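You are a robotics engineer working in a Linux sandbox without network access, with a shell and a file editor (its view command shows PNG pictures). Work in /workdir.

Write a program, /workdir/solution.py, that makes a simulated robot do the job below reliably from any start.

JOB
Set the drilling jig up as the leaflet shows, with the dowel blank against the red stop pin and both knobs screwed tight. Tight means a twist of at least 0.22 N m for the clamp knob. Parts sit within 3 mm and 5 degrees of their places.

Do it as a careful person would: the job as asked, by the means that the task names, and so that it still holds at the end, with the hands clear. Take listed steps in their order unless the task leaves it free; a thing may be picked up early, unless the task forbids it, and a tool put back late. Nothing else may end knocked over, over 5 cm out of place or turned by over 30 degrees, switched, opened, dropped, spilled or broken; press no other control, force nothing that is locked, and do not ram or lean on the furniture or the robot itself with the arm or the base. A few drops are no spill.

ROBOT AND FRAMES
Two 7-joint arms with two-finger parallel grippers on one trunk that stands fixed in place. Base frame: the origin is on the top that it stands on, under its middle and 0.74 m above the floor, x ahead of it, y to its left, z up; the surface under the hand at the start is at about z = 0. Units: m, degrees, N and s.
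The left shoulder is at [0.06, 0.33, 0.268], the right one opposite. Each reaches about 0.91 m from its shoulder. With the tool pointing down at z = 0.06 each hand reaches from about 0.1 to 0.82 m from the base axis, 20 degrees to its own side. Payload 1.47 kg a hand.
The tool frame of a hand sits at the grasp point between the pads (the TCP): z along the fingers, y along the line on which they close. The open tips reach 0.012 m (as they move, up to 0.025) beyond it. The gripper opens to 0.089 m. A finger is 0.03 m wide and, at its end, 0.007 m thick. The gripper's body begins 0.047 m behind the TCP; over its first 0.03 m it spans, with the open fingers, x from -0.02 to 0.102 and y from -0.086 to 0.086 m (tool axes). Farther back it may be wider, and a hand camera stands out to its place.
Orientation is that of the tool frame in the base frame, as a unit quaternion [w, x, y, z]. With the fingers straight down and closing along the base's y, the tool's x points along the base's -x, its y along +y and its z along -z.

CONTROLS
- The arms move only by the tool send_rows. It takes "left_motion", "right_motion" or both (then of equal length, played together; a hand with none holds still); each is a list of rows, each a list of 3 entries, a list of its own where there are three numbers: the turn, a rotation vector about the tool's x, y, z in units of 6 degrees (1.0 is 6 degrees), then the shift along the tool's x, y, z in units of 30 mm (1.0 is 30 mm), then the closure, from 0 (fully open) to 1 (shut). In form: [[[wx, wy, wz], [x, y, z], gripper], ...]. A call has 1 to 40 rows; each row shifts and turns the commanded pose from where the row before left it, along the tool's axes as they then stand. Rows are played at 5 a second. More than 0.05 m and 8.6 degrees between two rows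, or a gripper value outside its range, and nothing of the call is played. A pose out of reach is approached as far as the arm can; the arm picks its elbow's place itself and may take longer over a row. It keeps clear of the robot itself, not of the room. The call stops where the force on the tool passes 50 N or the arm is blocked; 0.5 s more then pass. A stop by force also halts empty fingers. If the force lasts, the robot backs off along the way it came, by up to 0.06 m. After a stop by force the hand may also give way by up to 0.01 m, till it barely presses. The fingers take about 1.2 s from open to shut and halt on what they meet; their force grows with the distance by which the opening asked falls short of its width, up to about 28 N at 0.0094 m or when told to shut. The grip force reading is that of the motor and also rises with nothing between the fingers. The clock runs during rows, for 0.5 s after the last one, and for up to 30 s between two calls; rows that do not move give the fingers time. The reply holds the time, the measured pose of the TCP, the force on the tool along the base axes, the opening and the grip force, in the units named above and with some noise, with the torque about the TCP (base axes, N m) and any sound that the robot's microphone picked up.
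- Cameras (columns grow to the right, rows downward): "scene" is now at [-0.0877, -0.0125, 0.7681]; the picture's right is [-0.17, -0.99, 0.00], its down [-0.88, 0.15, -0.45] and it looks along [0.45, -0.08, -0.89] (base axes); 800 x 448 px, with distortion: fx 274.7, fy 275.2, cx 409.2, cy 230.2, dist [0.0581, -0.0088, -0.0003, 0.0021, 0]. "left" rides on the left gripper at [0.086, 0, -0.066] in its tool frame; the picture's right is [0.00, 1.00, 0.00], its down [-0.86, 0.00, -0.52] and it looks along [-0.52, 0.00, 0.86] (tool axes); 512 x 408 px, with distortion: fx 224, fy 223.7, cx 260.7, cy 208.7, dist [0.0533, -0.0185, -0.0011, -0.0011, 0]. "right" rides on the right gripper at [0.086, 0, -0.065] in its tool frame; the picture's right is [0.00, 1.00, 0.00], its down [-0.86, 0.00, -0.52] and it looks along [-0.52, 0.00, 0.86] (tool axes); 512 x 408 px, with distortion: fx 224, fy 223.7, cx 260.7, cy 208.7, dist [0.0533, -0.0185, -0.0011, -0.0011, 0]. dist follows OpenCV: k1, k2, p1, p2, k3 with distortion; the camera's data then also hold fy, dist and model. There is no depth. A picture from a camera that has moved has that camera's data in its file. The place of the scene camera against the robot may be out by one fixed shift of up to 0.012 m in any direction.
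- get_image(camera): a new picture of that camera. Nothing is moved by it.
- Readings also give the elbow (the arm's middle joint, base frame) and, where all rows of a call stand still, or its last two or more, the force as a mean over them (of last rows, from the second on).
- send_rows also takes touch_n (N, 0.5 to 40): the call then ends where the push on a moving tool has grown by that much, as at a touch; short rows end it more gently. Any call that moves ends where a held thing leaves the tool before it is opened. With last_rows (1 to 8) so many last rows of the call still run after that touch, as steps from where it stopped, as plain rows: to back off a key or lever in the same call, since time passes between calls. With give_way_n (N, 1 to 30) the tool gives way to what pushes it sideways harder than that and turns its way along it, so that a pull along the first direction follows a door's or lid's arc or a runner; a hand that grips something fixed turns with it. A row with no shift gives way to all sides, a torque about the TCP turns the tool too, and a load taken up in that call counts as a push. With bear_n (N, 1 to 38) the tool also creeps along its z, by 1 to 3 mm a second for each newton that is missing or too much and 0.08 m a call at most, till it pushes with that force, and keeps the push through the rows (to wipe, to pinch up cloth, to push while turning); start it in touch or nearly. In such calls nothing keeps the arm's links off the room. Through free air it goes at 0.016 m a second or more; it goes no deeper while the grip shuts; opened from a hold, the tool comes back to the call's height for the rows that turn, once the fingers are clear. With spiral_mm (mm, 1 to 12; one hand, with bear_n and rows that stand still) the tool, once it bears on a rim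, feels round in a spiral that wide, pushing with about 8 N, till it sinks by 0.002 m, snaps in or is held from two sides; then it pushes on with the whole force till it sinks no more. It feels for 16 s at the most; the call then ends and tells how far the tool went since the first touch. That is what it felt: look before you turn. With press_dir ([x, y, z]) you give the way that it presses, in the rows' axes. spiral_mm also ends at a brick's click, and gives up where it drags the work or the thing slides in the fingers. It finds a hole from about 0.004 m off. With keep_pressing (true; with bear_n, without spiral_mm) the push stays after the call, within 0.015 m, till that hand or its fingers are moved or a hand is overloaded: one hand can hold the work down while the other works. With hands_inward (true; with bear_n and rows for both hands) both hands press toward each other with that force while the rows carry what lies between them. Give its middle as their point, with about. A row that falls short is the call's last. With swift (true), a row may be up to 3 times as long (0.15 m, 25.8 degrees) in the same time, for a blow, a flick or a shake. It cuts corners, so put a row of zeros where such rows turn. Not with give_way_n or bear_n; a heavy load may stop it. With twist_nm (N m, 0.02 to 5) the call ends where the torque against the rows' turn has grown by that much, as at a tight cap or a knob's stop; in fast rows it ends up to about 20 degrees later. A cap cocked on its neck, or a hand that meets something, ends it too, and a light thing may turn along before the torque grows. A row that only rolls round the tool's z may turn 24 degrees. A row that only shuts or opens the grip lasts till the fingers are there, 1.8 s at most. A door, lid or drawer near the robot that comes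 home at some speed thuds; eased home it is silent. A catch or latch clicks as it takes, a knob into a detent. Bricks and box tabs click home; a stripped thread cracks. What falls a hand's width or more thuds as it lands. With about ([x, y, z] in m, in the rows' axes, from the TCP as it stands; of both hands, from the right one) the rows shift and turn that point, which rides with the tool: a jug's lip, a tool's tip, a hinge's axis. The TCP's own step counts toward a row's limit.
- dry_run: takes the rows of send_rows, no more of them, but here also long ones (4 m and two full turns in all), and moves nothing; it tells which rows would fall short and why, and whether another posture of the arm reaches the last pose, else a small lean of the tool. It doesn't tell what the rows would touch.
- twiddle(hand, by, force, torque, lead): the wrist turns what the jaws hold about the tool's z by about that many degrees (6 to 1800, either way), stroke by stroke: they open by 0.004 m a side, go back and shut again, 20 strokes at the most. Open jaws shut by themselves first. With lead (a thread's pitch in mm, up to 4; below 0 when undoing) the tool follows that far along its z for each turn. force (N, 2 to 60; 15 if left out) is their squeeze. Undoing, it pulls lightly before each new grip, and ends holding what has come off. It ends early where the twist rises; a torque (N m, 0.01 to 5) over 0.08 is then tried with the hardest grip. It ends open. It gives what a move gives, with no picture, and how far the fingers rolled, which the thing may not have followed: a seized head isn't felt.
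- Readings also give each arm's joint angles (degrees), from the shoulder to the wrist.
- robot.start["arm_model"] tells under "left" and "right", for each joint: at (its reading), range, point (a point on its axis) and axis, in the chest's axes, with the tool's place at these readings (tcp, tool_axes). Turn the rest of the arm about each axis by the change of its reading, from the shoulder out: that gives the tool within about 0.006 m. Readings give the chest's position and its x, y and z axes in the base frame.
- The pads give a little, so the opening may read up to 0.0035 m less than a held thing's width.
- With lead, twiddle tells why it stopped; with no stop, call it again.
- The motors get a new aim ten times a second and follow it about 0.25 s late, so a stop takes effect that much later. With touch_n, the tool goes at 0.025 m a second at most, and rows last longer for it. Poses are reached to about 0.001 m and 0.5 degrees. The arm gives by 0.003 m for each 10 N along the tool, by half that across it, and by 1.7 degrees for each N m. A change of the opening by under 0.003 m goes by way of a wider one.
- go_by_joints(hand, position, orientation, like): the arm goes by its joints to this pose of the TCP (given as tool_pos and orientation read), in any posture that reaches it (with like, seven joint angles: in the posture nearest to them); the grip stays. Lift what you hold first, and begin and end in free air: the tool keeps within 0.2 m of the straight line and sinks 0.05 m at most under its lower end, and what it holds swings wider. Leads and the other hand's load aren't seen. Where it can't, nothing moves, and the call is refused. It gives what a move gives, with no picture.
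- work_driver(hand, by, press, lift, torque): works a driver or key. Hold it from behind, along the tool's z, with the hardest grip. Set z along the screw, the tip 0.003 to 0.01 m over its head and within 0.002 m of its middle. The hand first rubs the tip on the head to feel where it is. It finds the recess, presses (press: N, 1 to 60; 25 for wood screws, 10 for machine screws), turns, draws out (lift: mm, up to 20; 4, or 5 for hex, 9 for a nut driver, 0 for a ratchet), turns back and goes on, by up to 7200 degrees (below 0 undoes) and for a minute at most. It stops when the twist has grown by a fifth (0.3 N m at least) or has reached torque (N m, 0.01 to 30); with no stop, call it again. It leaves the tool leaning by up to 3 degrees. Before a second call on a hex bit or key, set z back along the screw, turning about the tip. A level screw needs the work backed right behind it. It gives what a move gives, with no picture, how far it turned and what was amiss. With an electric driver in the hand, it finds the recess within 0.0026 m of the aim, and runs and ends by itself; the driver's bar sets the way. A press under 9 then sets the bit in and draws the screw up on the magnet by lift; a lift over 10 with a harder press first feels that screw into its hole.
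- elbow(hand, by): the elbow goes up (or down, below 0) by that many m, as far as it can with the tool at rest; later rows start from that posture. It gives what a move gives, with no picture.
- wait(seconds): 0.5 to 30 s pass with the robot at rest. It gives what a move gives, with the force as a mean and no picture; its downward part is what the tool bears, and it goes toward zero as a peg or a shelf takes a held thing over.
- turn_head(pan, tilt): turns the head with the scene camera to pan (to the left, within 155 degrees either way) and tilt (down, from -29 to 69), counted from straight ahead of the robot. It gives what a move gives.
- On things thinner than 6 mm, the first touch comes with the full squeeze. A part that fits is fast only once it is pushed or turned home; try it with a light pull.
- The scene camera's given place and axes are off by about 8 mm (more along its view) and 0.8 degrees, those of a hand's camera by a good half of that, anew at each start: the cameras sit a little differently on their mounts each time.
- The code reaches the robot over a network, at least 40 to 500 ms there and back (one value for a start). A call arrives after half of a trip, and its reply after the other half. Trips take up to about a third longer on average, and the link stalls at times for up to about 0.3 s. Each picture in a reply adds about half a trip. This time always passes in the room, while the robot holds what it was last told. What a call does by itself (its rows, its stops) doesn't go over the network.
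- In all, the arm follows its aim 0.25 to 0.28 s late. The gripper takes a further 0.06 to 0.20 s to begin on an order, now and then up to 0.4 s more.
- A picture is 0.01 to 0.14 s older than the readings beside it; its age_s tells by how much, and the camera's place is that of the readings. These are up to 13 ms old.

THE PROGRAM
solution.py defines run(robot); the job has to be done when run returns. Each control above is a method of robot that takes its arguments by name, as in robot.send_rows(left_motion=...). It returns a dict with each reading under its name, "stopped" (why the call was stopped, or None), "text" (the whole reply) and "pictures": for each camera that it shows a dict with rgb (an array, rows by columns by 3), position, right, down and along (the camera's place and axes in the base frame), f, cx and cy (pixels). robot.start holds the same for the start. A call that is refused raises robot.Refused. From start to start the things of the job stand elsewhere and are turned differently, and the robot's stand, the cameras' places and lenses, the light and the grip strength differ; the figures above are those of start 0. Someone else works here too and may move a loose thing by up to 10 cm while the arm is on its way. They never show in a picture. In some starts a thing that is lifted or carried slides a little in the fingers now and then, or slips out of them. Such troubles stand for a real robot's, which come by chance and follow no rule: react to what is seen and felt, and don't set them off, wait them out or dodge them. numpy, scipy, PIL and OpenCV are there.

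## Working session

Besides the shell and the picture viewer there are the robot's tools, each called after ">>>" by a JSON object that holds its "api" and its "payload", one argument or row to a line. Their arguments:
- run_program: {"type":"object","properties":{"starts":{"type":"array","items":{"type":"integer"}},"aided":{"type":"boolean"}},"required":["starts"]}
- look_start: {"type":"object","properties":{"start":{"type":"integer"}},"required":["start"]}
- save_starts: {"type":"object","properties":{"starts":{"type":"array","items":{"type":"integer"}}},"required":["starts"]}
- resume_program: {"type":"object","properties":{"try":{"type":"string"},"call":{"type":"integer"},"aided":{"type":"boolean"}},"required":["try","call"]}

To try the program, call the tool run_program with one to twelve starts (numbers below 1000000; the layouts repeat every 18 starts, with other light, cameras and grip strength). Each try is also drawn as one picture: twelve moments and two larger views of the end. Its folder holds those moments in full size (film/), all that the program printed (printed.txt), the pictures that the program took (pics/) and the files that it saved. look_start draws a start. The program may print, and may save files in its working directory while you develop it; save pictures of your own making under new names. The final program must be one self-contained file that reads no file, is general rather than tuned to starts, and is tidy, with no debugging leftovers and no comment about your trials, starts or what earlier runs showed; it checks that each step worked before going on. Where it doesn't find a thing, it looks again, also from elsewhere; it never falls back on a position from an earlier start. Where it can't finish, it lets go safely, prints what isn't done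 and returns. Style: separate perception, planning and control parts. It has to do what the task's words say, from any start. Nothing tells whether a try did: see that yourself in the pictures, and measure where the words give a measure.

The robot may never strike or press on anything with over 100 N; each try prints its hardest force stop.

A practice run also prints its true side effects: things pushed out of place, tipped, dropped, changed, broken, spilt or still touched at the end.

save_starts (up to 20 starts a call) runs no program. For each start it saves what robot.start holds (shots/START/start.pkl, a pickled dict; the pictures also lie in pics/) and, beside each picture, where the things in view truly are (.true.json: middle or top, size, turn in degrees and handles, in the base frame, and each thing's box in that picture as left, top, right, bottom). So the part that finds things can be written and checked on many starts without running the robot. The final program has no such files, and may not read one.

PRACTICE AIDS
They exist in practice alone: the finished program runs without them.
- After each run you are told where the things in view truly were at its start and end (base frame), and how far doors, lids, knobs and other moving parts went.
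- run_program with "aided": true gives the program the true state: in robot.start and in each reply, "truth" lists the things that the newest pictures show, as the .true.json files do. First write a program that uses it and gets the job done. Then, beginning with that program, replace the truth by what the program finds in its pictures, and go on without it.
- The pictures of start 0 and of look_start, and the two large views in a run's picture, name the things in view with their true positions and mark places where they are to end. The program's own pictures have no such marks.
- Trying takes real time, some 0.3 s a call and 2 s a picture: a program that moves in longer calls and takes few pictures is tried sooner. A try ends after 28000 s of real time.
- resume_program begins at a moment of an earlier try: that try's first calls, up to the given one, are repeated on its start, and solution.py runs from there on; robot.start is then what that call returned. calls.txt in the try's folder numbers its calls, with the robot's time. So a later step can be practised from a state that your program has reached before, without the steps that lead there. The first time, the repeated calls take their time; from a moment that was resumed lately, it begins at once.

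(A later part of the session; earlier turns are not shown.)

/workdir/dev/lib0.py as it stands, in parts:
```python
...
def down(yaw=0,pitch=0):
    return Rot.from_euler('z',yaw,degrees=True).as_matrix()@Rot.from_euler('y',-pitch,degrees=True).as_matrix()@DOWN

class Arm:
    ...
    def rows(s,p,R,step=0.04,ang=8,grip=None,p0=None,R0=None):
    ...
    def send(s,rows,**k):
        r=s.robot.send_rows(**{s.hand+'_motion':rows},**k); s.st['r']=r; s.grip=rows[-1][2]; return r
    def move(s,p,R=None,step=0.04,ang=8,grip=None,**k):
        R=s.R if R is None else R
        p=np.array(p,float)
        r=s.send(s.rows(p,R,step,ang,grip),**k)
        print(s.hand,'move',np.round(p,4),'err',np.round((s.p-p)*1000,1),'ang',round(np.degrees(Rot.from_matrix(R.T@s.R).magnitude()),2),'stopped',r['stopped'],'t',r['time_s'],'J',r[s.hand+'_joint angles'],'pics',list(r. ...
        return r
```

View /workdir/tmp/a.png

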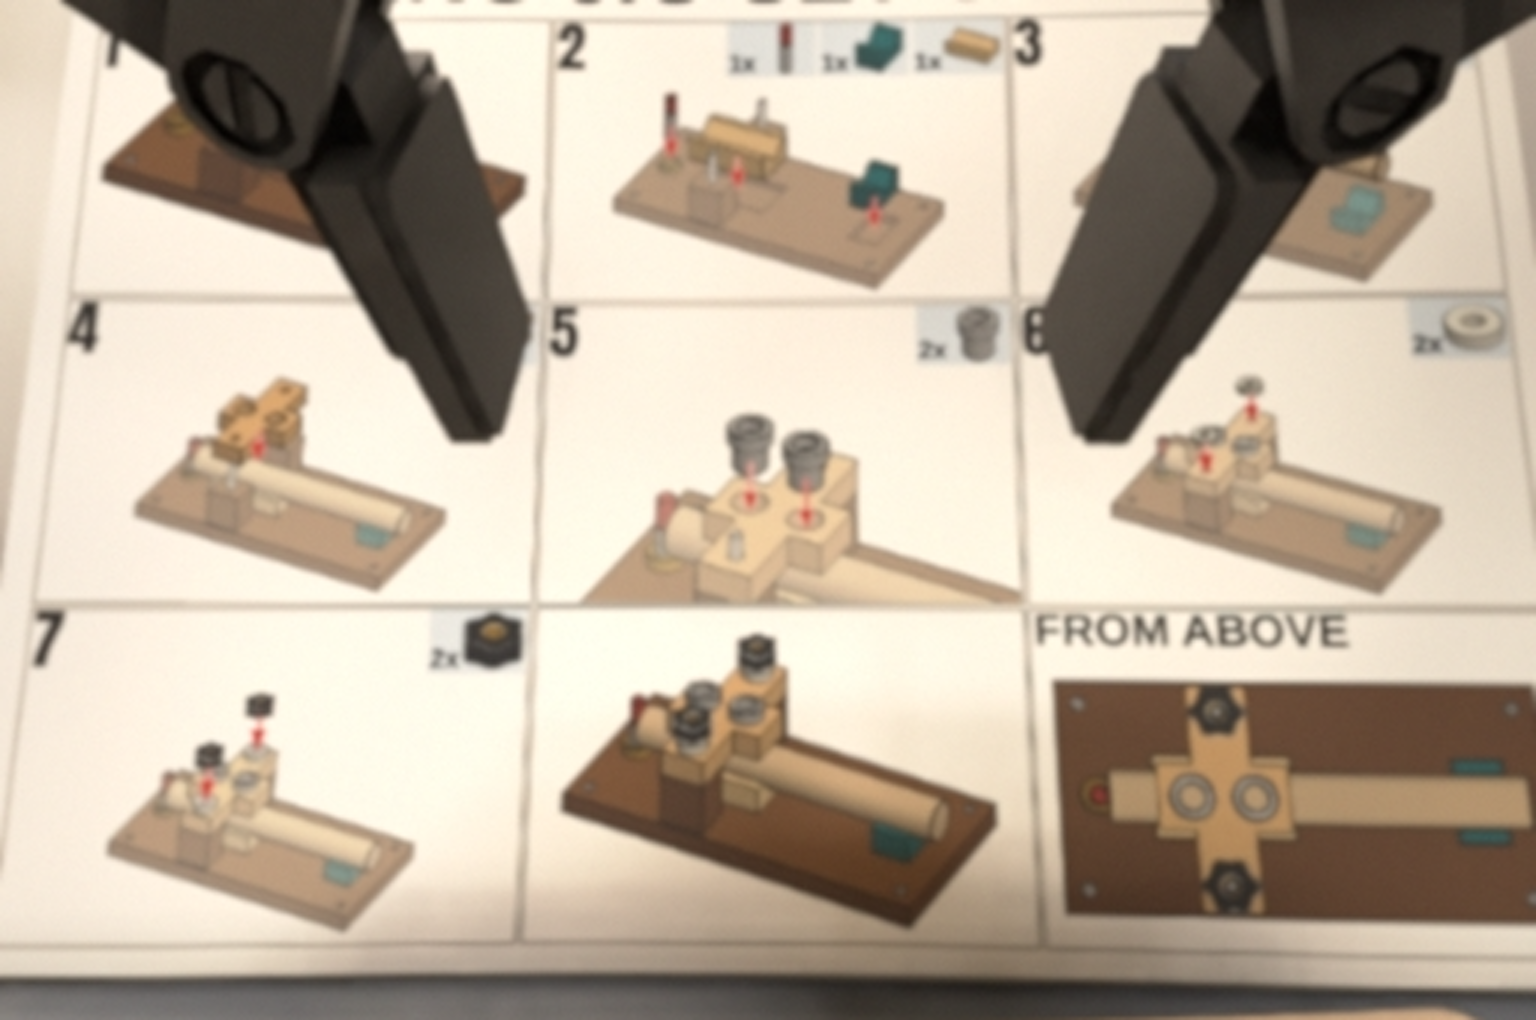

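View /workdir/tmp/b.png

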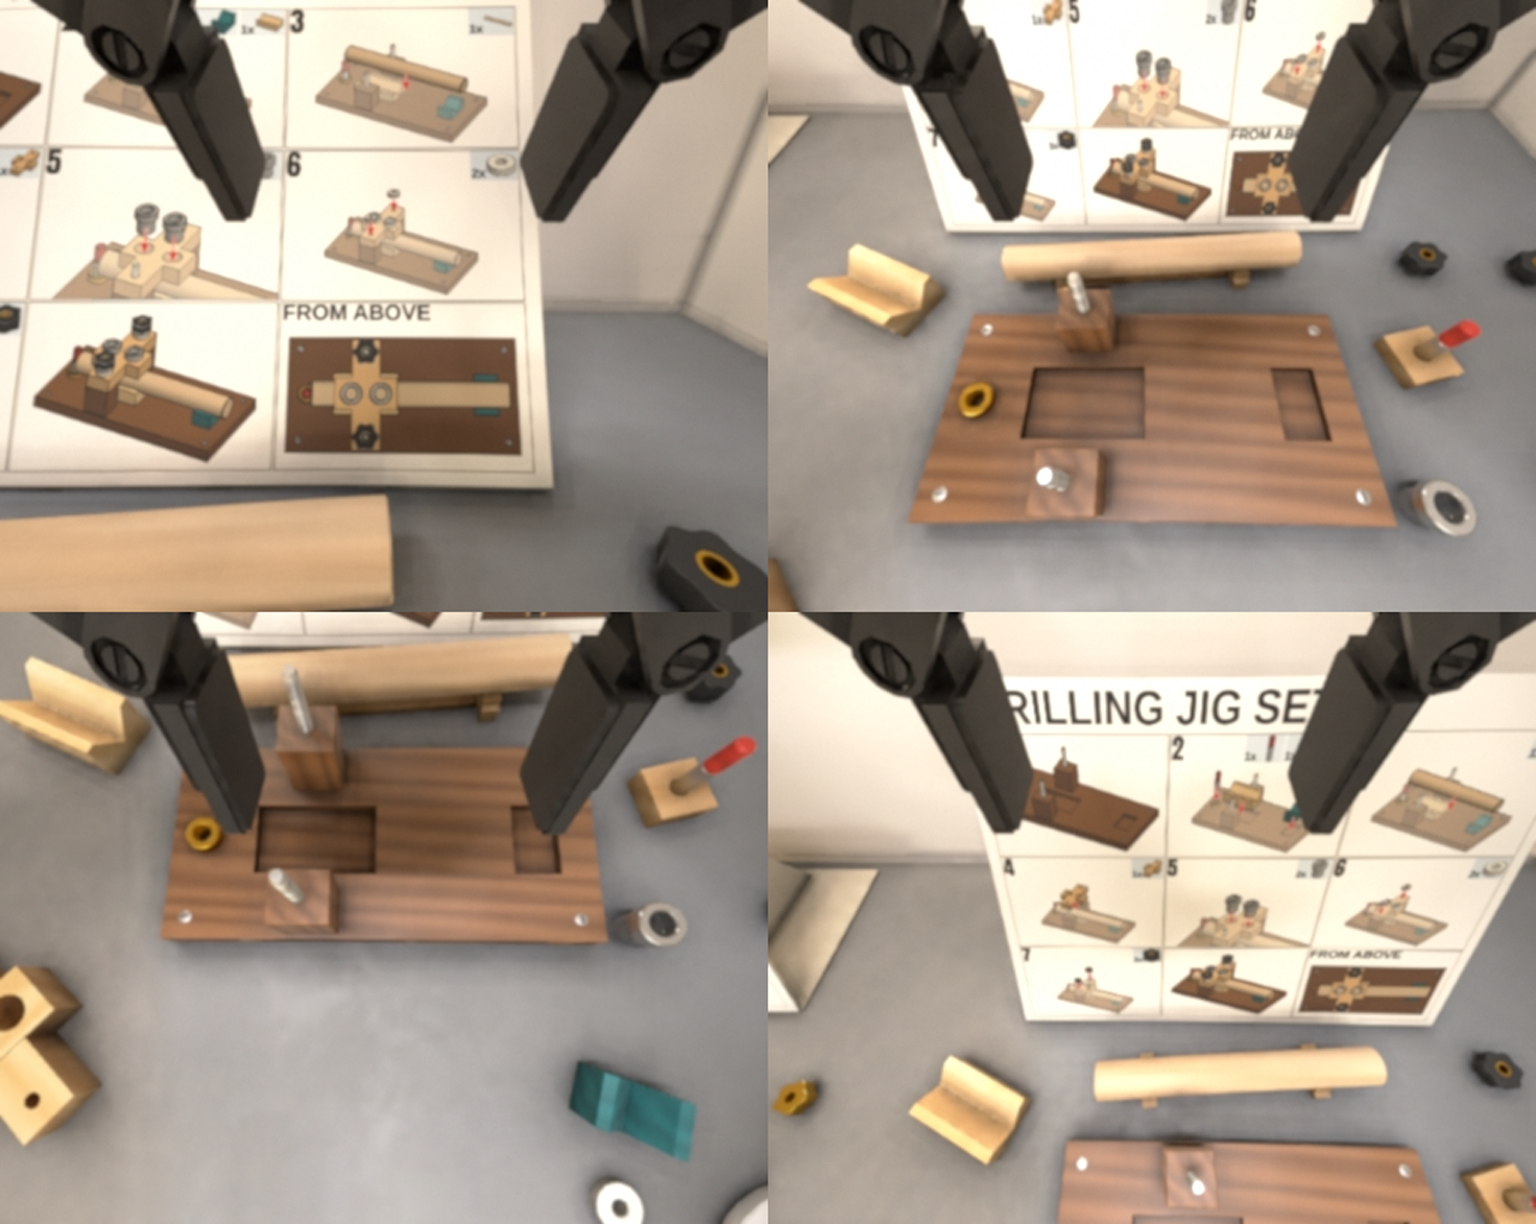

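```bash
cd /workdir; python3 -c "
import cv2,glob,numpy as np,pickle
ims=[cv2.rotate(cv2.imread(f'shots/{i}/pics/000_right.png'),cv2.ROTATE_180)[110:] for i in range(1,13)]
cv2.imwrite('tmp/a.png',np.vstack([np.hstack(ims[i:i+3]) for i in (0,3,6,9)]))
for i in range(18):
    s=pickle.load(open(f'shots/{i}/start.pkl','rb'))
    P=s['pictures']
    print(i,s['left_tool_pos'],s['right_tool_pos'],s['right_orientation'],s['right_joint angles'][0::2],s['left_joint angles'][0::2],[(P[c]['f'],P[c]['rgb'].shape[:2]) for c in P],P['scene']['position'],s['head pan, tilt'])
"
```

```text
0 [0.5124, -0.0055, 0.3066] [0.3461, -0.4064, 0.3736] [0.0, 0.0, 1.0, 0.0] [-51.6, 23.4, 14.4, 147.8] [19.1, 21.7, -6.7, -139.1] [(274.7, (448, 800)), (224.0, (408, 512)), (224.0, (408, 512))] [-0.0877 -0.0125  0.7681] [-9.8, 63.0]
1 [0.3902, 0.0333, 0.3285] [0.3881, -0.367, 0.292] [0.0, 0.0, 1.0, 0.0] [-55.1, 36.7, 22.2, 151.4] [37.1, 4.5, 0.6, -138.5] [(362.9, (448, 800)), (224.0, (408, 512)), (224.0, (408, 512))] [-0.0873 -0.006   0.7679] [-4.7, 63.2]
2 [0.3188, 0.0316, 0.39] [0.4392, -0.4021, 0.3548] [0.0, 0.0, 1.0, 0.0] [-62.0, 40.1, 15.7, 154.3] [44.3, 4.0, 1.0, -131.9] [(366.5, (448, 800)), (224.0, (408, 512)), (224.0, (408, 512))] [-0.0843 -0.0139  0.7712] [-10.4, 60.6]
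3 [0.3162, -0.0518, 0.3754] [0.4035, -0.4732, 0.307] [0.0, 0.0, 1.0, 0.0] [-65.6, 34.9, 15.0, 143.3] [51.2, 4.8, 0.2, -124.1] [(362.4, (448, 800)), (224.0, (408, 512)), (224.0, (408, 512))] [-0.0857 -0.0218  0.7717] [-16.4, 60.3]
4 [0.3911, -0.0195, 0.3672] [0.3747, -0.3789, 0.339] [0.0, 0.0, 1.0, 0.0] [-55.7, 32.3, 19.7, 149.8] [40.8, 5.9, -0.1, -133.4] [(370.1, (448, 800)), (224.0, (408, 512)), (224.0, (408, 512))] [-0.0846 -0.0081  0.7703] [-6.1, 61.4]
5 [0.3194, 0.0274, 0.3901] [0.3558, -0.3396, 0.3304] [0.0, 0.0, 1.0, 0.0] [-52.1, 32.8, 22.9, 152.1] [40.7, 7.3, 1.8, -132.3] [(338.4, (448, 800)), (224.0, (408, 512)), (224.0, (408, 512))] [-0.0864 -0.0228  0.7713] [-17.2, 60.6]
6 [0.3164, 0.0521, 0.379] [0.3321, -0.2074, 0.3716] [0.0, 0.0, 1.0, 0.0] [18.3, 4.0, 2.2, -158.4] [39.9, 5.9, 1.9, -134.5] [(362.6, (448, 800)), (224.0, (408, 512)), (224.0, (408, 512))] [-0.0824  0.0059  0.772 ] [4.4, 60.1]
7 [0.3168, -0.0487, 0.3801] [0.3734, -0.4357, 0.3585] [0.001, 0.0, 1.0, 0.0] [-51.6, 23.6, 12.2, 148.2] [44.8, 10.7, 0.6, -124.6] [(345.7, (448, 800)), (224.0, (408, 512)), (224.0, (408, 512))] [-0.0866 -0.0246  0.7716] [-18.5, 60.3]
8 [0.3163, -0.0515, 0.3676] [0.3893, -0.509, 0.295] [0.0, 0.0, 1.0, 0.0] [-64.9, 30.4, 12.2, 140.2] [50.2, 5.6, 0.3, -124.1] [(324.2, (448, 800)), (224.0, (408, 512)), (224.0, (408, 512))] [-0.0934 -0.0304  0.768 ] [-24.5, 63.1]
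9 [0.4626, 0.0164, 0.3773] [0.3996, -0.3961, 0.3874] [0.0, 0.0, 1.0, 0.0] [-62.6, 35.4, 18.2, 149.6] [22.2, 17.5, -2.4, -140.4] [(293.7, (448, 800)), (224.0, (408, 512)), (224.0, (408, 512))] [-0.0949 -0.0181  0.7638] [-15.5, 66.6]
10 [0.3819, 0.0868, 0.3486] [0.4511, -0.4015, 0.3064] [0.0, 0.0, 1.0, 0.0] [-60.8, 42.3, 15.3, 155.9] [37.4, -0.3, -0.1, -142.9] [(267.0, (448, 800)), (224.0, (408, 512)), (224.0, (408, 512))] [-0.0867 -0.006   0.7683] [-4.7, 62.9]
11 [0.3858, 0.0674, 0.3185] [0.3362, -0.2006, 0.384] [0.0, 0.0, 1.0, 0.0] [20.6, 3.0, 1.6, -156.8] [46.4, -6.7, -1.4, -139.9] [(276.1, (448, 800)), (224.0, (408, 512)), (224.0, (408, 512))] [-0.0861  0.0048  0.7687] [3.8, 62.5]
12 [0.3804, 0.0934, 0.3046] [0.3987, -0.2351, 0.3058] [0.0, 0.0, 1.0, 0.0] [19.7, -3.3, -1.4, -163.0] [37.4, -0.9, -0.2, -143.3] [(280.1, (448, 800)), (224.0, (408, 512)), (224.0, (408, 512))] [-0.0898 -0.0148  0.7669] [-11.9, 64.0]
13 [0.3168, -0.049, 0.39] [0.0662, -0.6237, 0.3034] [0.0, 0.0, 1.0, 0.0] [-85.1, -2.7, -1.7, 93.0] [39.8, 15.6, 0.8, -124.7] [(343.0, (448, 800)), (224.0, (408, 512)), (224.0, (408, 512))] [-0.0965 -0.0382  0.7687] [-31.0, 62.5]
14 [0.3859, 0.0663, 0.2855] [0.3814, -0.262, 0.3377] [0.0, 0.0, 1.0, 0.0] [17.6, -4.3, -2.1, -165.9] [39.8, -0.8, -0.2, -140.9] [(280.1, (448, 800)), (224.0, (408, 512)), (224.0, (408, 512))] [-0.0893 -0.0199  0.7683] [-15.7, 62.9]
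15 [0.3193, 0.0263, 0.3833] [0.4812, -0.3748, 0.2949] [0.0, 0.0, 1.0, 0.0] [-60.1, 47.8, 12.8, 163.0] [32.3, 14.3, 3.7, -133.9] [(324.2, (448, 800)), (224.0, (408, 512)), (224.0, (408, 512))] [-0.0842 -0.0205  0.7727] [-15.2, 59.6]
16 [0.4623, 0.0253, 0.3194] [0.3624, -0.3588, 0.3773] [0.0, 0.0, 1.0, 0.0] [-51.6, 29.1, 18.2, 153.1] [26.5, 11.3, -1.0, -142.1] [(324.9, (448, 800)), (224.0, (408, 512)), (224.0, (408, 512))] [-8.540e-02  5.000e-04  7.692e-01] [0.4, 62.2]
17 [0.4618, -0.0281, 0.3564] [0.4529, -0.4133, 0.2827] [0.0, 0.0, 1.0, 0.0] [-66.1, 46.4, 16.9, 153.2] [35.1, 8.0, -1.8, -137.1] [(266.7, (448, 800)), (224.0, (408, 512)), (224.0, (408, 512))] [-0.0862 -0.0205  0.771 ] [-15.5, 60.9]
```

View /workdir/tmp/a.png

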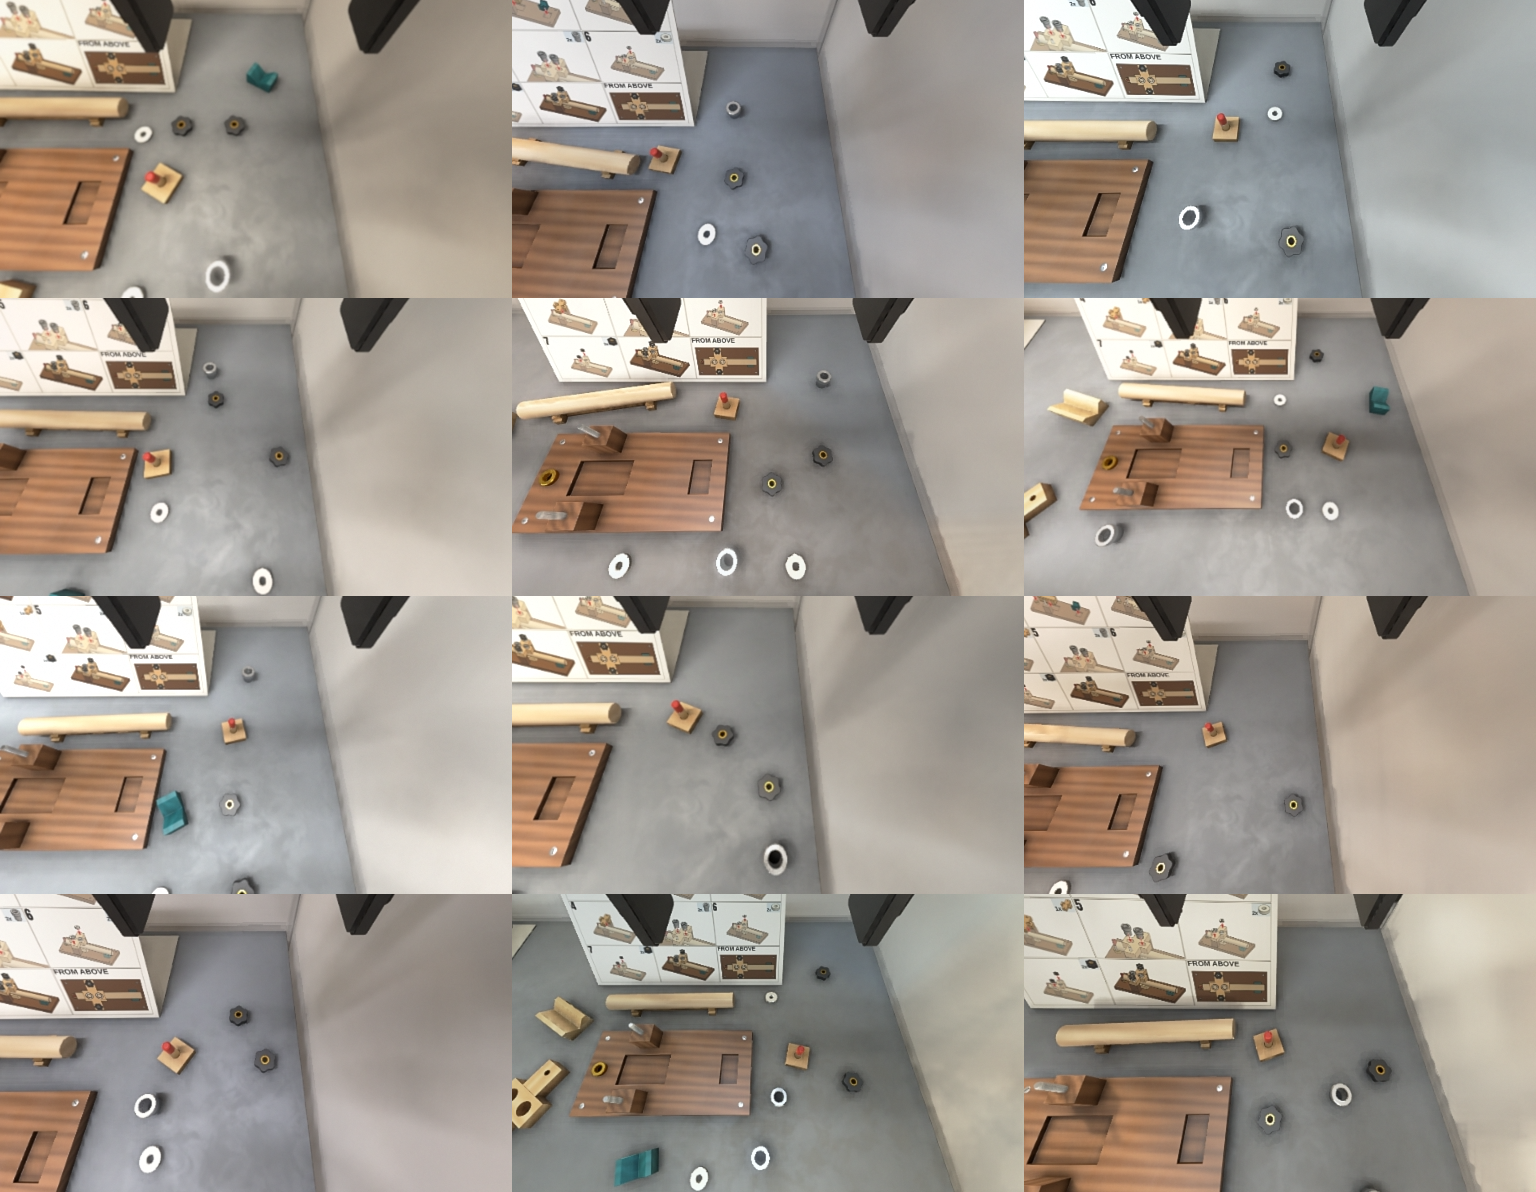

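```bash
cd /workdir; cat >> dev/lib0.py <<'EOF'

class Rec:
    def __init__(s,robot,st): s.robot=robot; s.st=st; s.items=[]
    def shot(s,cam,tag=''):
        r=s.robot.get_image(camera=cam)
        d=dict(r['pictures'][cam]); d['cam']=cam; d['tag']=tag; d['truth']=r.get('truth')
        d['read']={k:v for k,v in s.st['r'].items() if k not in('pictures','truth','text')}
        s.items.append(d); return d
    def save(s,name='views.pkl'): pickle.dump(s.items,open(name,'wb'))
def settle(arm,n=2): arm.send([[[0,0,0],[0,0,0],arm.grip]]*n)
def hover(arm,target,dist,yaw,pitch):
    R=down(yaw,pitch)
    p=np.array(target)-R@np.array([0,0,dist])
    r=arm.move(p,R); settle(arm); return r
EOF
cat > dev/e2.py <<'EOF'
def run(robot):
    st={'r':robot.start}
    L=Arm(robot,'left',st); A=Arm(robot,'right',st); rec=Rec(robot,st)
    for tag,tg in [('backer',[0.346,0.218,0.015]),('bridge',[0.186,0.214,0.011])]:
        for yaw,pitch,d in [(0,0,0.08),(-60,0,0.06),(-120,0,0.08),(-20,25,0.07)]:
            if tag=='bridge' and yaw>-30: yaw-=30
            hover(L,tg,d,yaw,pitch); rec.shot('left',tag)
        L.move(L.p+[0,0,0.1])
    for yaw,pitch,d,tg in [(0,0,0.16,[0.3,0.0,0.02]),(-60,0,0.14,[0.3,0.0,0.02]),(-120,0,0.14,[0.3,0.0,0.02]),(-90,25,0.14,[0.3,0.0,0.02])]:
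        hover(L,tg,d,yaw,pitch); rec.shot('left','base')
    L.move([0.33,0.33,0.33],down(0,0))
    for yaw,pitch,d,tg in [(0,0,0.22,[0.33,-0.04,0.02]),(0,0,0.13,[0.32,0.02,0.02]),(0,0,0.12,[0.32,-0.13,0.02]),(0,30,0.14,[0.3,0.02,0.05]),(60,0,0.14,[0.3,0.0,0.02]),(90,0,0.12,[0.3,0.05,0.02]),(90,30,0.14,[0.3,0.0,0.04]),(135,0,0.16,[0.3,0.0,0.02]),(-45,0,0.16,[0.3,-0.06,0.02]),(0,-20,0.16,[0.33,-0.04,0.02])]:
        hover(A,tg,d,yaw,pitch); rec.shot('right','base')
    for tag,tg in [('pin',[0.406,-0.231,0.04]),('knob',[0.304,-0.235,0.009]),('bush',[0.334,-0.333,0.016]),('washer',[0.196,-0.103,0.004])]:
        for yaw,pitch,d in [(0,0,0.06),(50,0,0.06),(20,20,0.06)]:
            if tag=='washer': yaw+=50
            hover(A,tg,d,yaw,pitch); rec.shot('right',tag)
        A.move(A.p+[0,0,0.08])
    print(robot.dry_run(right_motion=A.rows(np.array([0.141,-0.23,0.03]),down(50,0),step=1,ang=90))['text'])
    print(robot.dry_run(right_motion=A.rows(np.array([0.141,-0.23,0.03]),down(140,0),step=1,ang=90))['text'])
    r=robot.dry_run(right_motion=A.rows(np.array([0.141,-0.23,0.03]),down(-40,0)));print(r)
    for yaw,pitch,d in [(140,0,0.08),(180,0,0.06)]:
        hover(A,[0.141,-0.23,0.015],d,yaw,pitch); rec.shot('right','cradle')
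    rec.save()
EOF
cat dev/lib0.py dev/e2.py > solution.py
```

```text
(no output)
```

>>> {"api": "run_program", "payload": {
  "starts": [12],
  "aided": true
}}

```text
start 12: the program ran to its end; ended at 141 s after 118 calls; force stops 0; side effects: none; picture: runs/003_start12/film.png
truly, at the start (base frame, m): grooved backer middle [0.346, 0.218, 0.015], turned -4.0 degrees; tail cradle middle [0.141, -0.23, 0.015], turned -151.0 degrees; stop pin middle [0.406, -0.231, 0.033], turned -71.0 degrees; dowel blank middle [0.421, -0.049, 0.028], turned -88.0 degrees; guide bridge middle [0.186, 0.214, 0.011], turned -4.0 degrees; drill bushing middle [0.334, -0.333, 0.016], turned 55.0 degrees; thick washer middle [0.196, -0.103, 0.004], turned 92.0 degrees; drill bushing middle [0.224, -0.354, 0.016], turned -166.0 degrees; thick washer middle [0.148, 0.028, 0.004], turned 59.0 degrees; clamp knob middle [0.304, -0.235, 0.009], turned 167.0 degrees; clamp knob middle [0.369, -0.399, 0.009], turned 91.0 degrees; pin stand middle [0.406, -0.231, 0.008], turned -71.0 degrees; drilling jig leaflet middle [0.567, -0.032, 0.133], turned -90.0 degrees; single dowel rest middle [0.421, -0.049, 0.009], turned -88.0 degrees; thumb nut middle [0.39, 0.371, 0.009], turned -90.0 degrees; small gear middle [0.32, 0.395, 0.02], turned -70.0 degrees
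truly, at the end (base frame, m): grooved backer middle [0.346, 0.218, 0.015], turned -4.0 degrees; tail cradle middle [0.141, -0.23, 0.015], turned -151.0 degrees; stop pin middle [0.406, -0.231, 0.033], turned -71.0 degrees; dowel blank middle [0.421, -0.049, 0.028], turned -88.0 degrees; guide bridge middle [0.186, 0.214, 0.011], turned -4.0 degrees; drill bushing middle [0.334, -0.333, 0.016], turned 55.0 degrees; thick washer middle [0.196, -0.103, 0.004], turned 92.0 degrees; drill bushing middle [0.224, -0.354, 0.016], turned -166.0 degrees; thick washer middle [0.148, 0.028, 0.004], turned 59.0 degrees; clamp knob middle [0.304, -0.235, 0.009], turned 167.0 degrees; clamp knob middle [0.369, -0.399, 0.009], turned 91.0 degrees; small gear middle [0.32, 0.395, 0.02], turned -70.0 degrees; thumb nut middle [0.39, 0.371, 0.009], turned -90.0 degrees; thumb nut middle [0.25, 0.371, 0.009], turned -90.0 degrees; small gear middle [0.39, 0.442, 0.02], turned -50.0 degrees; small gear middle [0.32, 0.468, 0.02], turned -90.0 degrees
oot_top_z': [0.0, 0.029]}, {'name': 'stop pin', 'centre': [0.406, -0.231, 0.033], 'size': [0.012, 0.012, 0.058], 'yaw': -71.0, 'tilt': 0, 'foot_top_z': [0.004, 0.062]}, {'name': 'dowel blank', 'centre': [0.421, -0.049, 0.028], 'size': [0.254, 0.032, 0.032], 'yaw': -88.0, 'tilt': 0, 'foot_top_z': [0.012, 0.044]}, {'name': 'guide bridge', 'centre': [0.186, 0.214, 0.011], 'size': [0.08, 0.138, 0.022], 'yaw': -4.0, 'tilt': 0, 'foot_top_z': [0.0, 0.022]}, {'name': 'drill bushing', 'centre': [0.334, -0.333, 0.016], 'size': [0.028, 0.028, 0.031], 'yaw': 55.0, 'tilt': 0, 'foot_top_z': [0.0, 0.031]}, {'name': 'thick washer', 'centre': [0.196, -0.103, 0.004], 'size': [0.026, 0.026, 0.008], 'yaw': 92.0, 'tilt': 0, 'foot_top_z': [0.0, 0.008]}, {'name':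 'drill bushing', 'centre': [0.224, -0.354, 0.016], 'size': [0.028, 0.028, 0.031], 'yaw': -166.0, 'tilt': 0, 'foot_top_z': [0.0, 0.031]}, {'name': 'thick washer', 'centre': [0.148, 0.028, 0.004], 'size': [0.026, 0.026, 0.008], 'yaw': 59.0, 'tilt': 0, 'foot_top_z': [0.0, 0.008]}, {'name': 'clamp knob', 'centre': [0.304, -0.235, 0.009], 'size': [0.034, 0.034, 0.018], 'yaw': 167.0, 'tilt': 0, 'foot_top_z': [0.0, 0.018]}, {'name': 'clamp knob', 'centre': [0.369, -0.399, 0.009], 'size': [0.034, 0.034, 0.018], 'yaw': 91.0, 'tilt': 0, 'foot_top_z': [0.0, 0.018]}, {'name': 'small gear', 'centre': [0.32, 0.395, 0.02], 'size': [0.039, 0.039, 0.04], 'yaw': -70.0, 'tilt': 0, 'foot_top_z': [0.0, 0.04]}, {'name': 'thumb nut', 'centre': [0.39, 0.371, 0.009], 'size': [0.029, 0.029, 0.018], 'yaw': -90.0, 'tilt': 0, 'foot_top_z': [0.0, 0.018]}, {'name': 'thumb nut', 'centre': [0.25, 0.371, 0.009], 'size': [0.029, 0.029, 0.018], 'yaw': -90.0, 'tilt': 0, 'foot_top_z': [0.0, 0.018]}, {'name': 'small gear', 'centre': [0.39, 0.442, 0.02], 'size': [0.039, 0.039, 0.04], 'yaw': -50.0, 'tilt': 0, 'foot_top_z': [0.0, 0.04]}, {'name': 'small gear', 'centre': [0.32, 0.468, 0.02], 'size': [0.039, 0.039, 0.04], 'yaw': -90.0, 'tilt': 0, 'foot_top_z': [0.0, 0.04]}], 'pictures': {}}
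right move [ 0.141 -0.23   0.095] err [115.1 152.3 255.7] ang 82.74 stopped stopped in row 3 (right hand): the arm was blocked; the commanded pose is now the measured one t 136.7 J [156.5, -79.5, -39.8, 119.9, -52.0, 123.3, -124.3] pics []
right move [ 0.141 -0.23   0.075] err [111.8 151.3 271.7] ang 120.93 stopped stopped in row 2 (right hand): the arm was blocked; the commanded pose is now the measured one t 139.6 J [156.6, -80.0, -39.8, 120.9, -51.9, 123.4, -125.4] pics []
```

```bash
cd /workdir; d=$(ls -d runs/* | tail -1); ls $d; cut -c1-220 $d/printed.txt
```

```text
calls.txt
film
film.png
pics
printed.txt
solution.py
views.pkl
left move [0.346 0.218 0.095] err [-0.8 -0.2  0.8] ang 0.11 stopped None t 2.2 J [31.1, -18.7, -10.4, 160.0, -5.3, 38.6, -154.6] pics []
left move [0.346 0.218 0.075] err [ 1.1  0.4 -1.2] ang 0.26 stopped None t 6.5 J [92.6, -48.8, -76.9, 155.9, -59.9, 57.6, -175.4] pics []
left move [0.346 0.218 0.095] err [ -1.6  -0.8 -14.3] ang 45.53 stopped None t 9.9 J [109.6, -115.6, -73.9, 152.9, -88.5, 120.0, -175.3] pics []
left move [0.3182 0.2281 0.0784] err [ 0.6  0.5 -0.1] ang 0.31 stopped None t 14.0 J [68.4, -94.1, -85.5, 179.7, -104.0, 77.7, -130.7] pics []
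left move [0.3189 0.2285 0.1783] err [ 2.7 -1.2 -2.3] ang 0.03 stopped None t 17.2 J [78.9, -95.3, -52.5, 171.6, -72.8, 84.8, -129.0] pics []
left move [0.186 0.214 0.091] err [12.7  2.3  9.9] ang 2.64 stopped None t 19.1 J [83.7, -90.6, -56.0, 178.6, -58.1, 90.0, -126.5] pics []
left move [0.186 0.214 0.071] err [ 5.3  0.7 14.5] ang 15.64 stopped None t 22.6 J [87.3, -95.3, -63.8, 179.3, -64.9, 95.0, -137.8] pics []
left move [0.186 0.214 0.091] err [ 5.4  0.6 -5.4] ang 74.11 stopped None t 25.3 J [87.3, -95.5, -63.9, 179.3, -65.0, 95.2, -139.3] pics []
left move [0.167  0.2367 0.0744] err [ 24.4 -22.1  11.2] ang 24.18 stopped None t 28.0 J [87.3, -95.5, -63.8, 179.3, -65.0, 95.2, -139.2] pics []
left move [0.1914 0.2146 0.1856] err [  0.2   0.  -97.9] ang 0.0 stopped None t 30.9 J [87.6, -95.7, -63.1, 179.1, -64.3, 95.4, -139.1] pics []
left move [0.3  0.   0.18] err [1.  0.2 2.1] ang 0.28 stopped None t 33.3 J [144.4, -56.4, -73.6, 129.6, -54.1, 80.0, -84.4] pics []
left move [0.3  0.   0.16] err [-0.4 -0.3 -1.8] ang 0.28 stopped None t 37.6 J [148.6, -66.6, -75.2, 130.3, -62.8, 85.8, -139.2] pics []
left move [0.3  0.   0.16] err [-1.8 -0.4 -0.6] ang 13.58 stopped None t 41.6 J [170.8, -115.3, -53.6, 128.5, -90.2, 133.0, -175.7] pics []
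left move [0.3    0.0592 0.1469] err [-0.9 -0.6 -1. ] ang 0.38 stopped None t 45.1 J [124.3, -115.6, -71.3, 154.0, -87.7, 96.4, -175.5] pics []
left move [0.33 0.33 0.33] err [ 0.8  4.6 -1.9] ang 0.53 stopped None t 50.2 J [90.2, -77.8, -39.0, 129.5, -43.1, 116.5, -122.4] pics []
right move [ 0.33 -0.04  0.24] err [ 0.5 -0.7  2.9] ang 0.0 stopped None t 53.1 J [30.4, -15.1, 15.1, 129.7, 4.3, 65.0, -136.7] pics []
right move [0.32 0.02 0.15] err [ 0.1 -2.5 -1.6] ang 0.26 stopped None t 57.1 J [32.8, -0.6, 20.4, 131.6, 0.2, 49.2, -127.0] pics []
right move [ 0.32 -0.13  0.14] err [0.8 0.4 0.5] ang 0.23 stopped None t 60.5 J [27.8, -20.7, 9.8, 152.8, 4.9, 47.6, -146.3] pics []
right move [0.23   0.02   0.1712] err [-2.9 -0.3  1.6] ang 0.16 stopped None t 64.4 J [23.7, -25.8, 52.6, 148.7, -13.4, 40.1, -95.4] pics []
right move [0.3  0.   0.16] err [ 2.4  0.1 -2. ] ang 0.23 stopped None t 69.2 J [119.1, -13.8, -63.6, 135.5, -15.9, 51.8, -173.8] pics []
right move [0.3  0.05 0.14] err [-0.6  1.2 -0.8] ang 0.3 stopped None t 72.6 J [157.2, -46.2, -88.5, 125.0, -51.1, 67.6, -175.5] pics []
right move [ 0.3    -0.07    0.1612] err [ -6.1 102.2 -13.8] ang 21.48 stopped stopped in row 3 (right hand): the arm was blocked (forearm on something outside); the commanded pose is now the measured one t 76.5 J [143.9
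right move [0.3  0.   0.18] err [ -5.9  23.  -21.4] ang 30.67 stopped None t 79.7 J [168.8, -115.8, -55.7, 130.2, -92.5, 125.9, -175.5] pics []
right move [ 0.3  -0.06  0.18] err [ -6.2  55.4 -15.9] ang 97.33 stopped stopped in row 9 (right hand): the arm was blocked (upper arm on something outside); the commanded pose is now the measured one t 83.9 J [154.1, -9
right move [ 0.3847 -0.04    0.1704] err [-86.   34.1  -6.1] ang 52.6 stopped stopped in row 3 (right hand): the arm was blocked (upper arm on something outside); the commanded pose is now the measured one t 86.9 J [154.
right move [ 0.406 -0.231  0.1  ] err [-108.   224.5   63.3] ang 48.5 stopped stopped in row 2 (right hand): the arm was blocked (upper arm on something outside); the commanded pose is now the measured one t 89.8 J [154.
right move [ 0.406 -0.231  0.1  ] err [-110.2  223.4   61.3] ang 2.71 stopped stopped in row 2 (right hand): the arm was blocked (upper arm on something outside); the commanded pose is now the measured one t 92.7 J [154.
right move [ 0.3867 -0.238   0.0964] err [-92.9 230.6  63.9] ang 34.95 stopped stopped in row 2 (right hand): the arm was blocked (upper arm on something outside); the commanded pose is now the measured one t 95.7 J [154
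right move [ 0.2945 -0.0074  0.2404] err [-0.2 -0.9  0.6] ang 0.0 stopped None t 99.0 J [157.9, -86.2, -57.1, 124.2, -67.3, 111.8, -121.4] pics []
right move [ 0.304 -0.235  0.069] err [-10.4 213.4 160.8] ang 46.37 stopped stopped in row 2 (right hand): the arm was blocked (upper arm on something outside); the commanded pose is now the measured one t 101.1 J [157.0
right move [ 0.304 -0.235  0.069] err [-10.8 205.3 152.6] ang 4.03 stopped stopped in row 2 (right hand): the arm was blocked (upper arm on something outside); the commanded pose is now the measured one t 104.0 J [155.3,
right move [ 0.2847 -0.242   0.0654] err [  6.6 211.8 154.6] ang 32.76 stopped stopped in row 2 (right hand): the arm was blocked (upper arm on something outside); the commanded pose is now the measured one t 106.8 J [15
right move [ 0.2914 -0.0301  0.3001] err [ 0.   1.2 -1.7] ang 0.16 stopped None t 109.7 J [159.6, -83.1, -49.5, 118.9, -61.7, 118.6, -117.9] pics []
right move [ 0.334 -0.333  0.076] err [-41.7 286.3 206.3] ang 44.08 stopped stopped in row 3 (right hand): the arm was blocked (upper arm on something outside); the commanded pose is now the measured one t 111.7 J [158.0
right move [ 0.334 -0.333  0.076] err [-43.3 276.9 196.6] ang 5.5 stopped stopped in row 2 (right hand): the arm was blocked (upper arm on something outside); the commanded pose is now the measured one t 115.4 J [158.5, 
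right move [ 0.3147 -0.34    0.0724] err [-26.6 281.1 194.9] ang 30.75 stopped stopped in row 2 (right hand): the arm was blocked (upper arm on something outside); the commanded pose is now the measured one t 119.1 J [15
right move [ 0.2881 -0.0588  0.3473] err [-1.2  0.4 -1.2] ang 0.11 stopped None t 122.2 J [158.0, -79.3, -43.3, 115.5, -56.2, 122.9, -116.1] pics []
right move [ 0.196 -0.103  0.064] err [ 82.2  40.9 252.9] ang 4.77 stopped stopped in row 3 (right hand): the arm was blocked (upper arm on something outside); the commanded pose is now the measured one t 123.5 J [156.2,
right move [ 0.196 -0.103  0.064] err [ 78.   41.7 246.6] ang 52.99 stopped stopped in row 2 (right hand): the arm was blocked (upper arm on something outside); the commanded pose is now the measured one t 127.2 J [159.1
right move [ 0.189  -0.1223  0.0604] err [ 79.9  59.3 237.2] ang 27.87 stopped stopped in row 2 (right hand): the arm was blocked (upper arm on something outside); the commanded pose is now the measured one t 131.1 J [15
right move [ 0.2688 -0.0629  0.3775] err [-0.3  0.   1.3] ang 0.0 stopped None t 134.3 J [157.0, -73.1, -41.0, 112.5, -51.3, 122.6, -119.4] pics []
right hand would fall short: row 1 (row 1: the arm would meet the robot's body; short by 0.095 m and 1.0 degrees; no clear posture reaches the last pose from here; it does with the tool turned by [-30.0, -3.0, 0.0] degre
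right hand would fall short: row 2 (row 2: joint 2, 7 at its end (1 is at the shoulder); short by 0.129 m and 29.0 degrees; no clear posture reaches the last pose from here)
{'stopped': None, 'text': 'right hand would fall short: row 11, 12 (row 11: joint 2, 4 at its end (1 is at the shoulder); short by 0.022 m and 5.0 degrees; no clear posture reaches the last pose from here)', 'right hand 
right move [ 0.141 -0.23   0.095] err [115.1 152.3 255.7] ang 82.74 stopped stopped in row 3 (right hand): the arm was blocked; the commanded pose is now the measured one t 136.7 J [156.5, -79.5, -39.8, 119.9, -52.0, 123
right move [ 0.141 -0.23   0.075] err [111.8 151.3 271.7] ang 120.93 stopped stopped in row 2 (right hand): the arm was blocked; the commanded pose is now the measured one t 139.6 J [156.6, -80.0, -39.8, 120.9, -51.9, 12
```

```bash
cd /workdir; cat > dev/tools.py <<'EOF'
import cv2, numpy as np, pickle, glob
def sheet(ims,cols,path,scale=1.0,labels=None):
    out=[]
    for i,im in enumerate(ims):
        im=np.ascontiguousarray(im[...,::-1])
        if scale!=1: im=cv2.resize(im,None,fx=scale,fy=scale,interpolation=cv2.INTER_CUBIC if scale>1 else cv2.INTER_AREA)
        else: im=im.copy()
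        if labels is not None: cv2.putText(im,str(labels[i]),(4,16),0,0.5,(255,0,255),1,cv2.LINE_AA)
        out.append(im)
    h=max(o.shape[0] for o in out);w=max(o.shape[1] for o in out)
    out=[cv2.copyMakeBorder(o,0,h-o.shape[0],0,w-o.shape[1],cv2.BORDER_CONSTANT) for o in out]
    while len(out)%cols: out.append(np.zeros_like(out[0]))
    cv2.imwrite(path,np.vstack([np.hstack(out[i:i+cols]) for i in range(0,len(out),cols)]))
EOF
python3 -c "
import sys;sys.path.insert(0,'dev')
from tools import *
V=pickle.load(open('runs/003_start12/views.pkl','rb'))
idx=[0,1,3,4,5,7,8,11,12,13,15,17]
sheet([V[i]['rgb'] for i in idx],3,'tmp/a.png',labels=idx)
"
```

```text
(no output)
```

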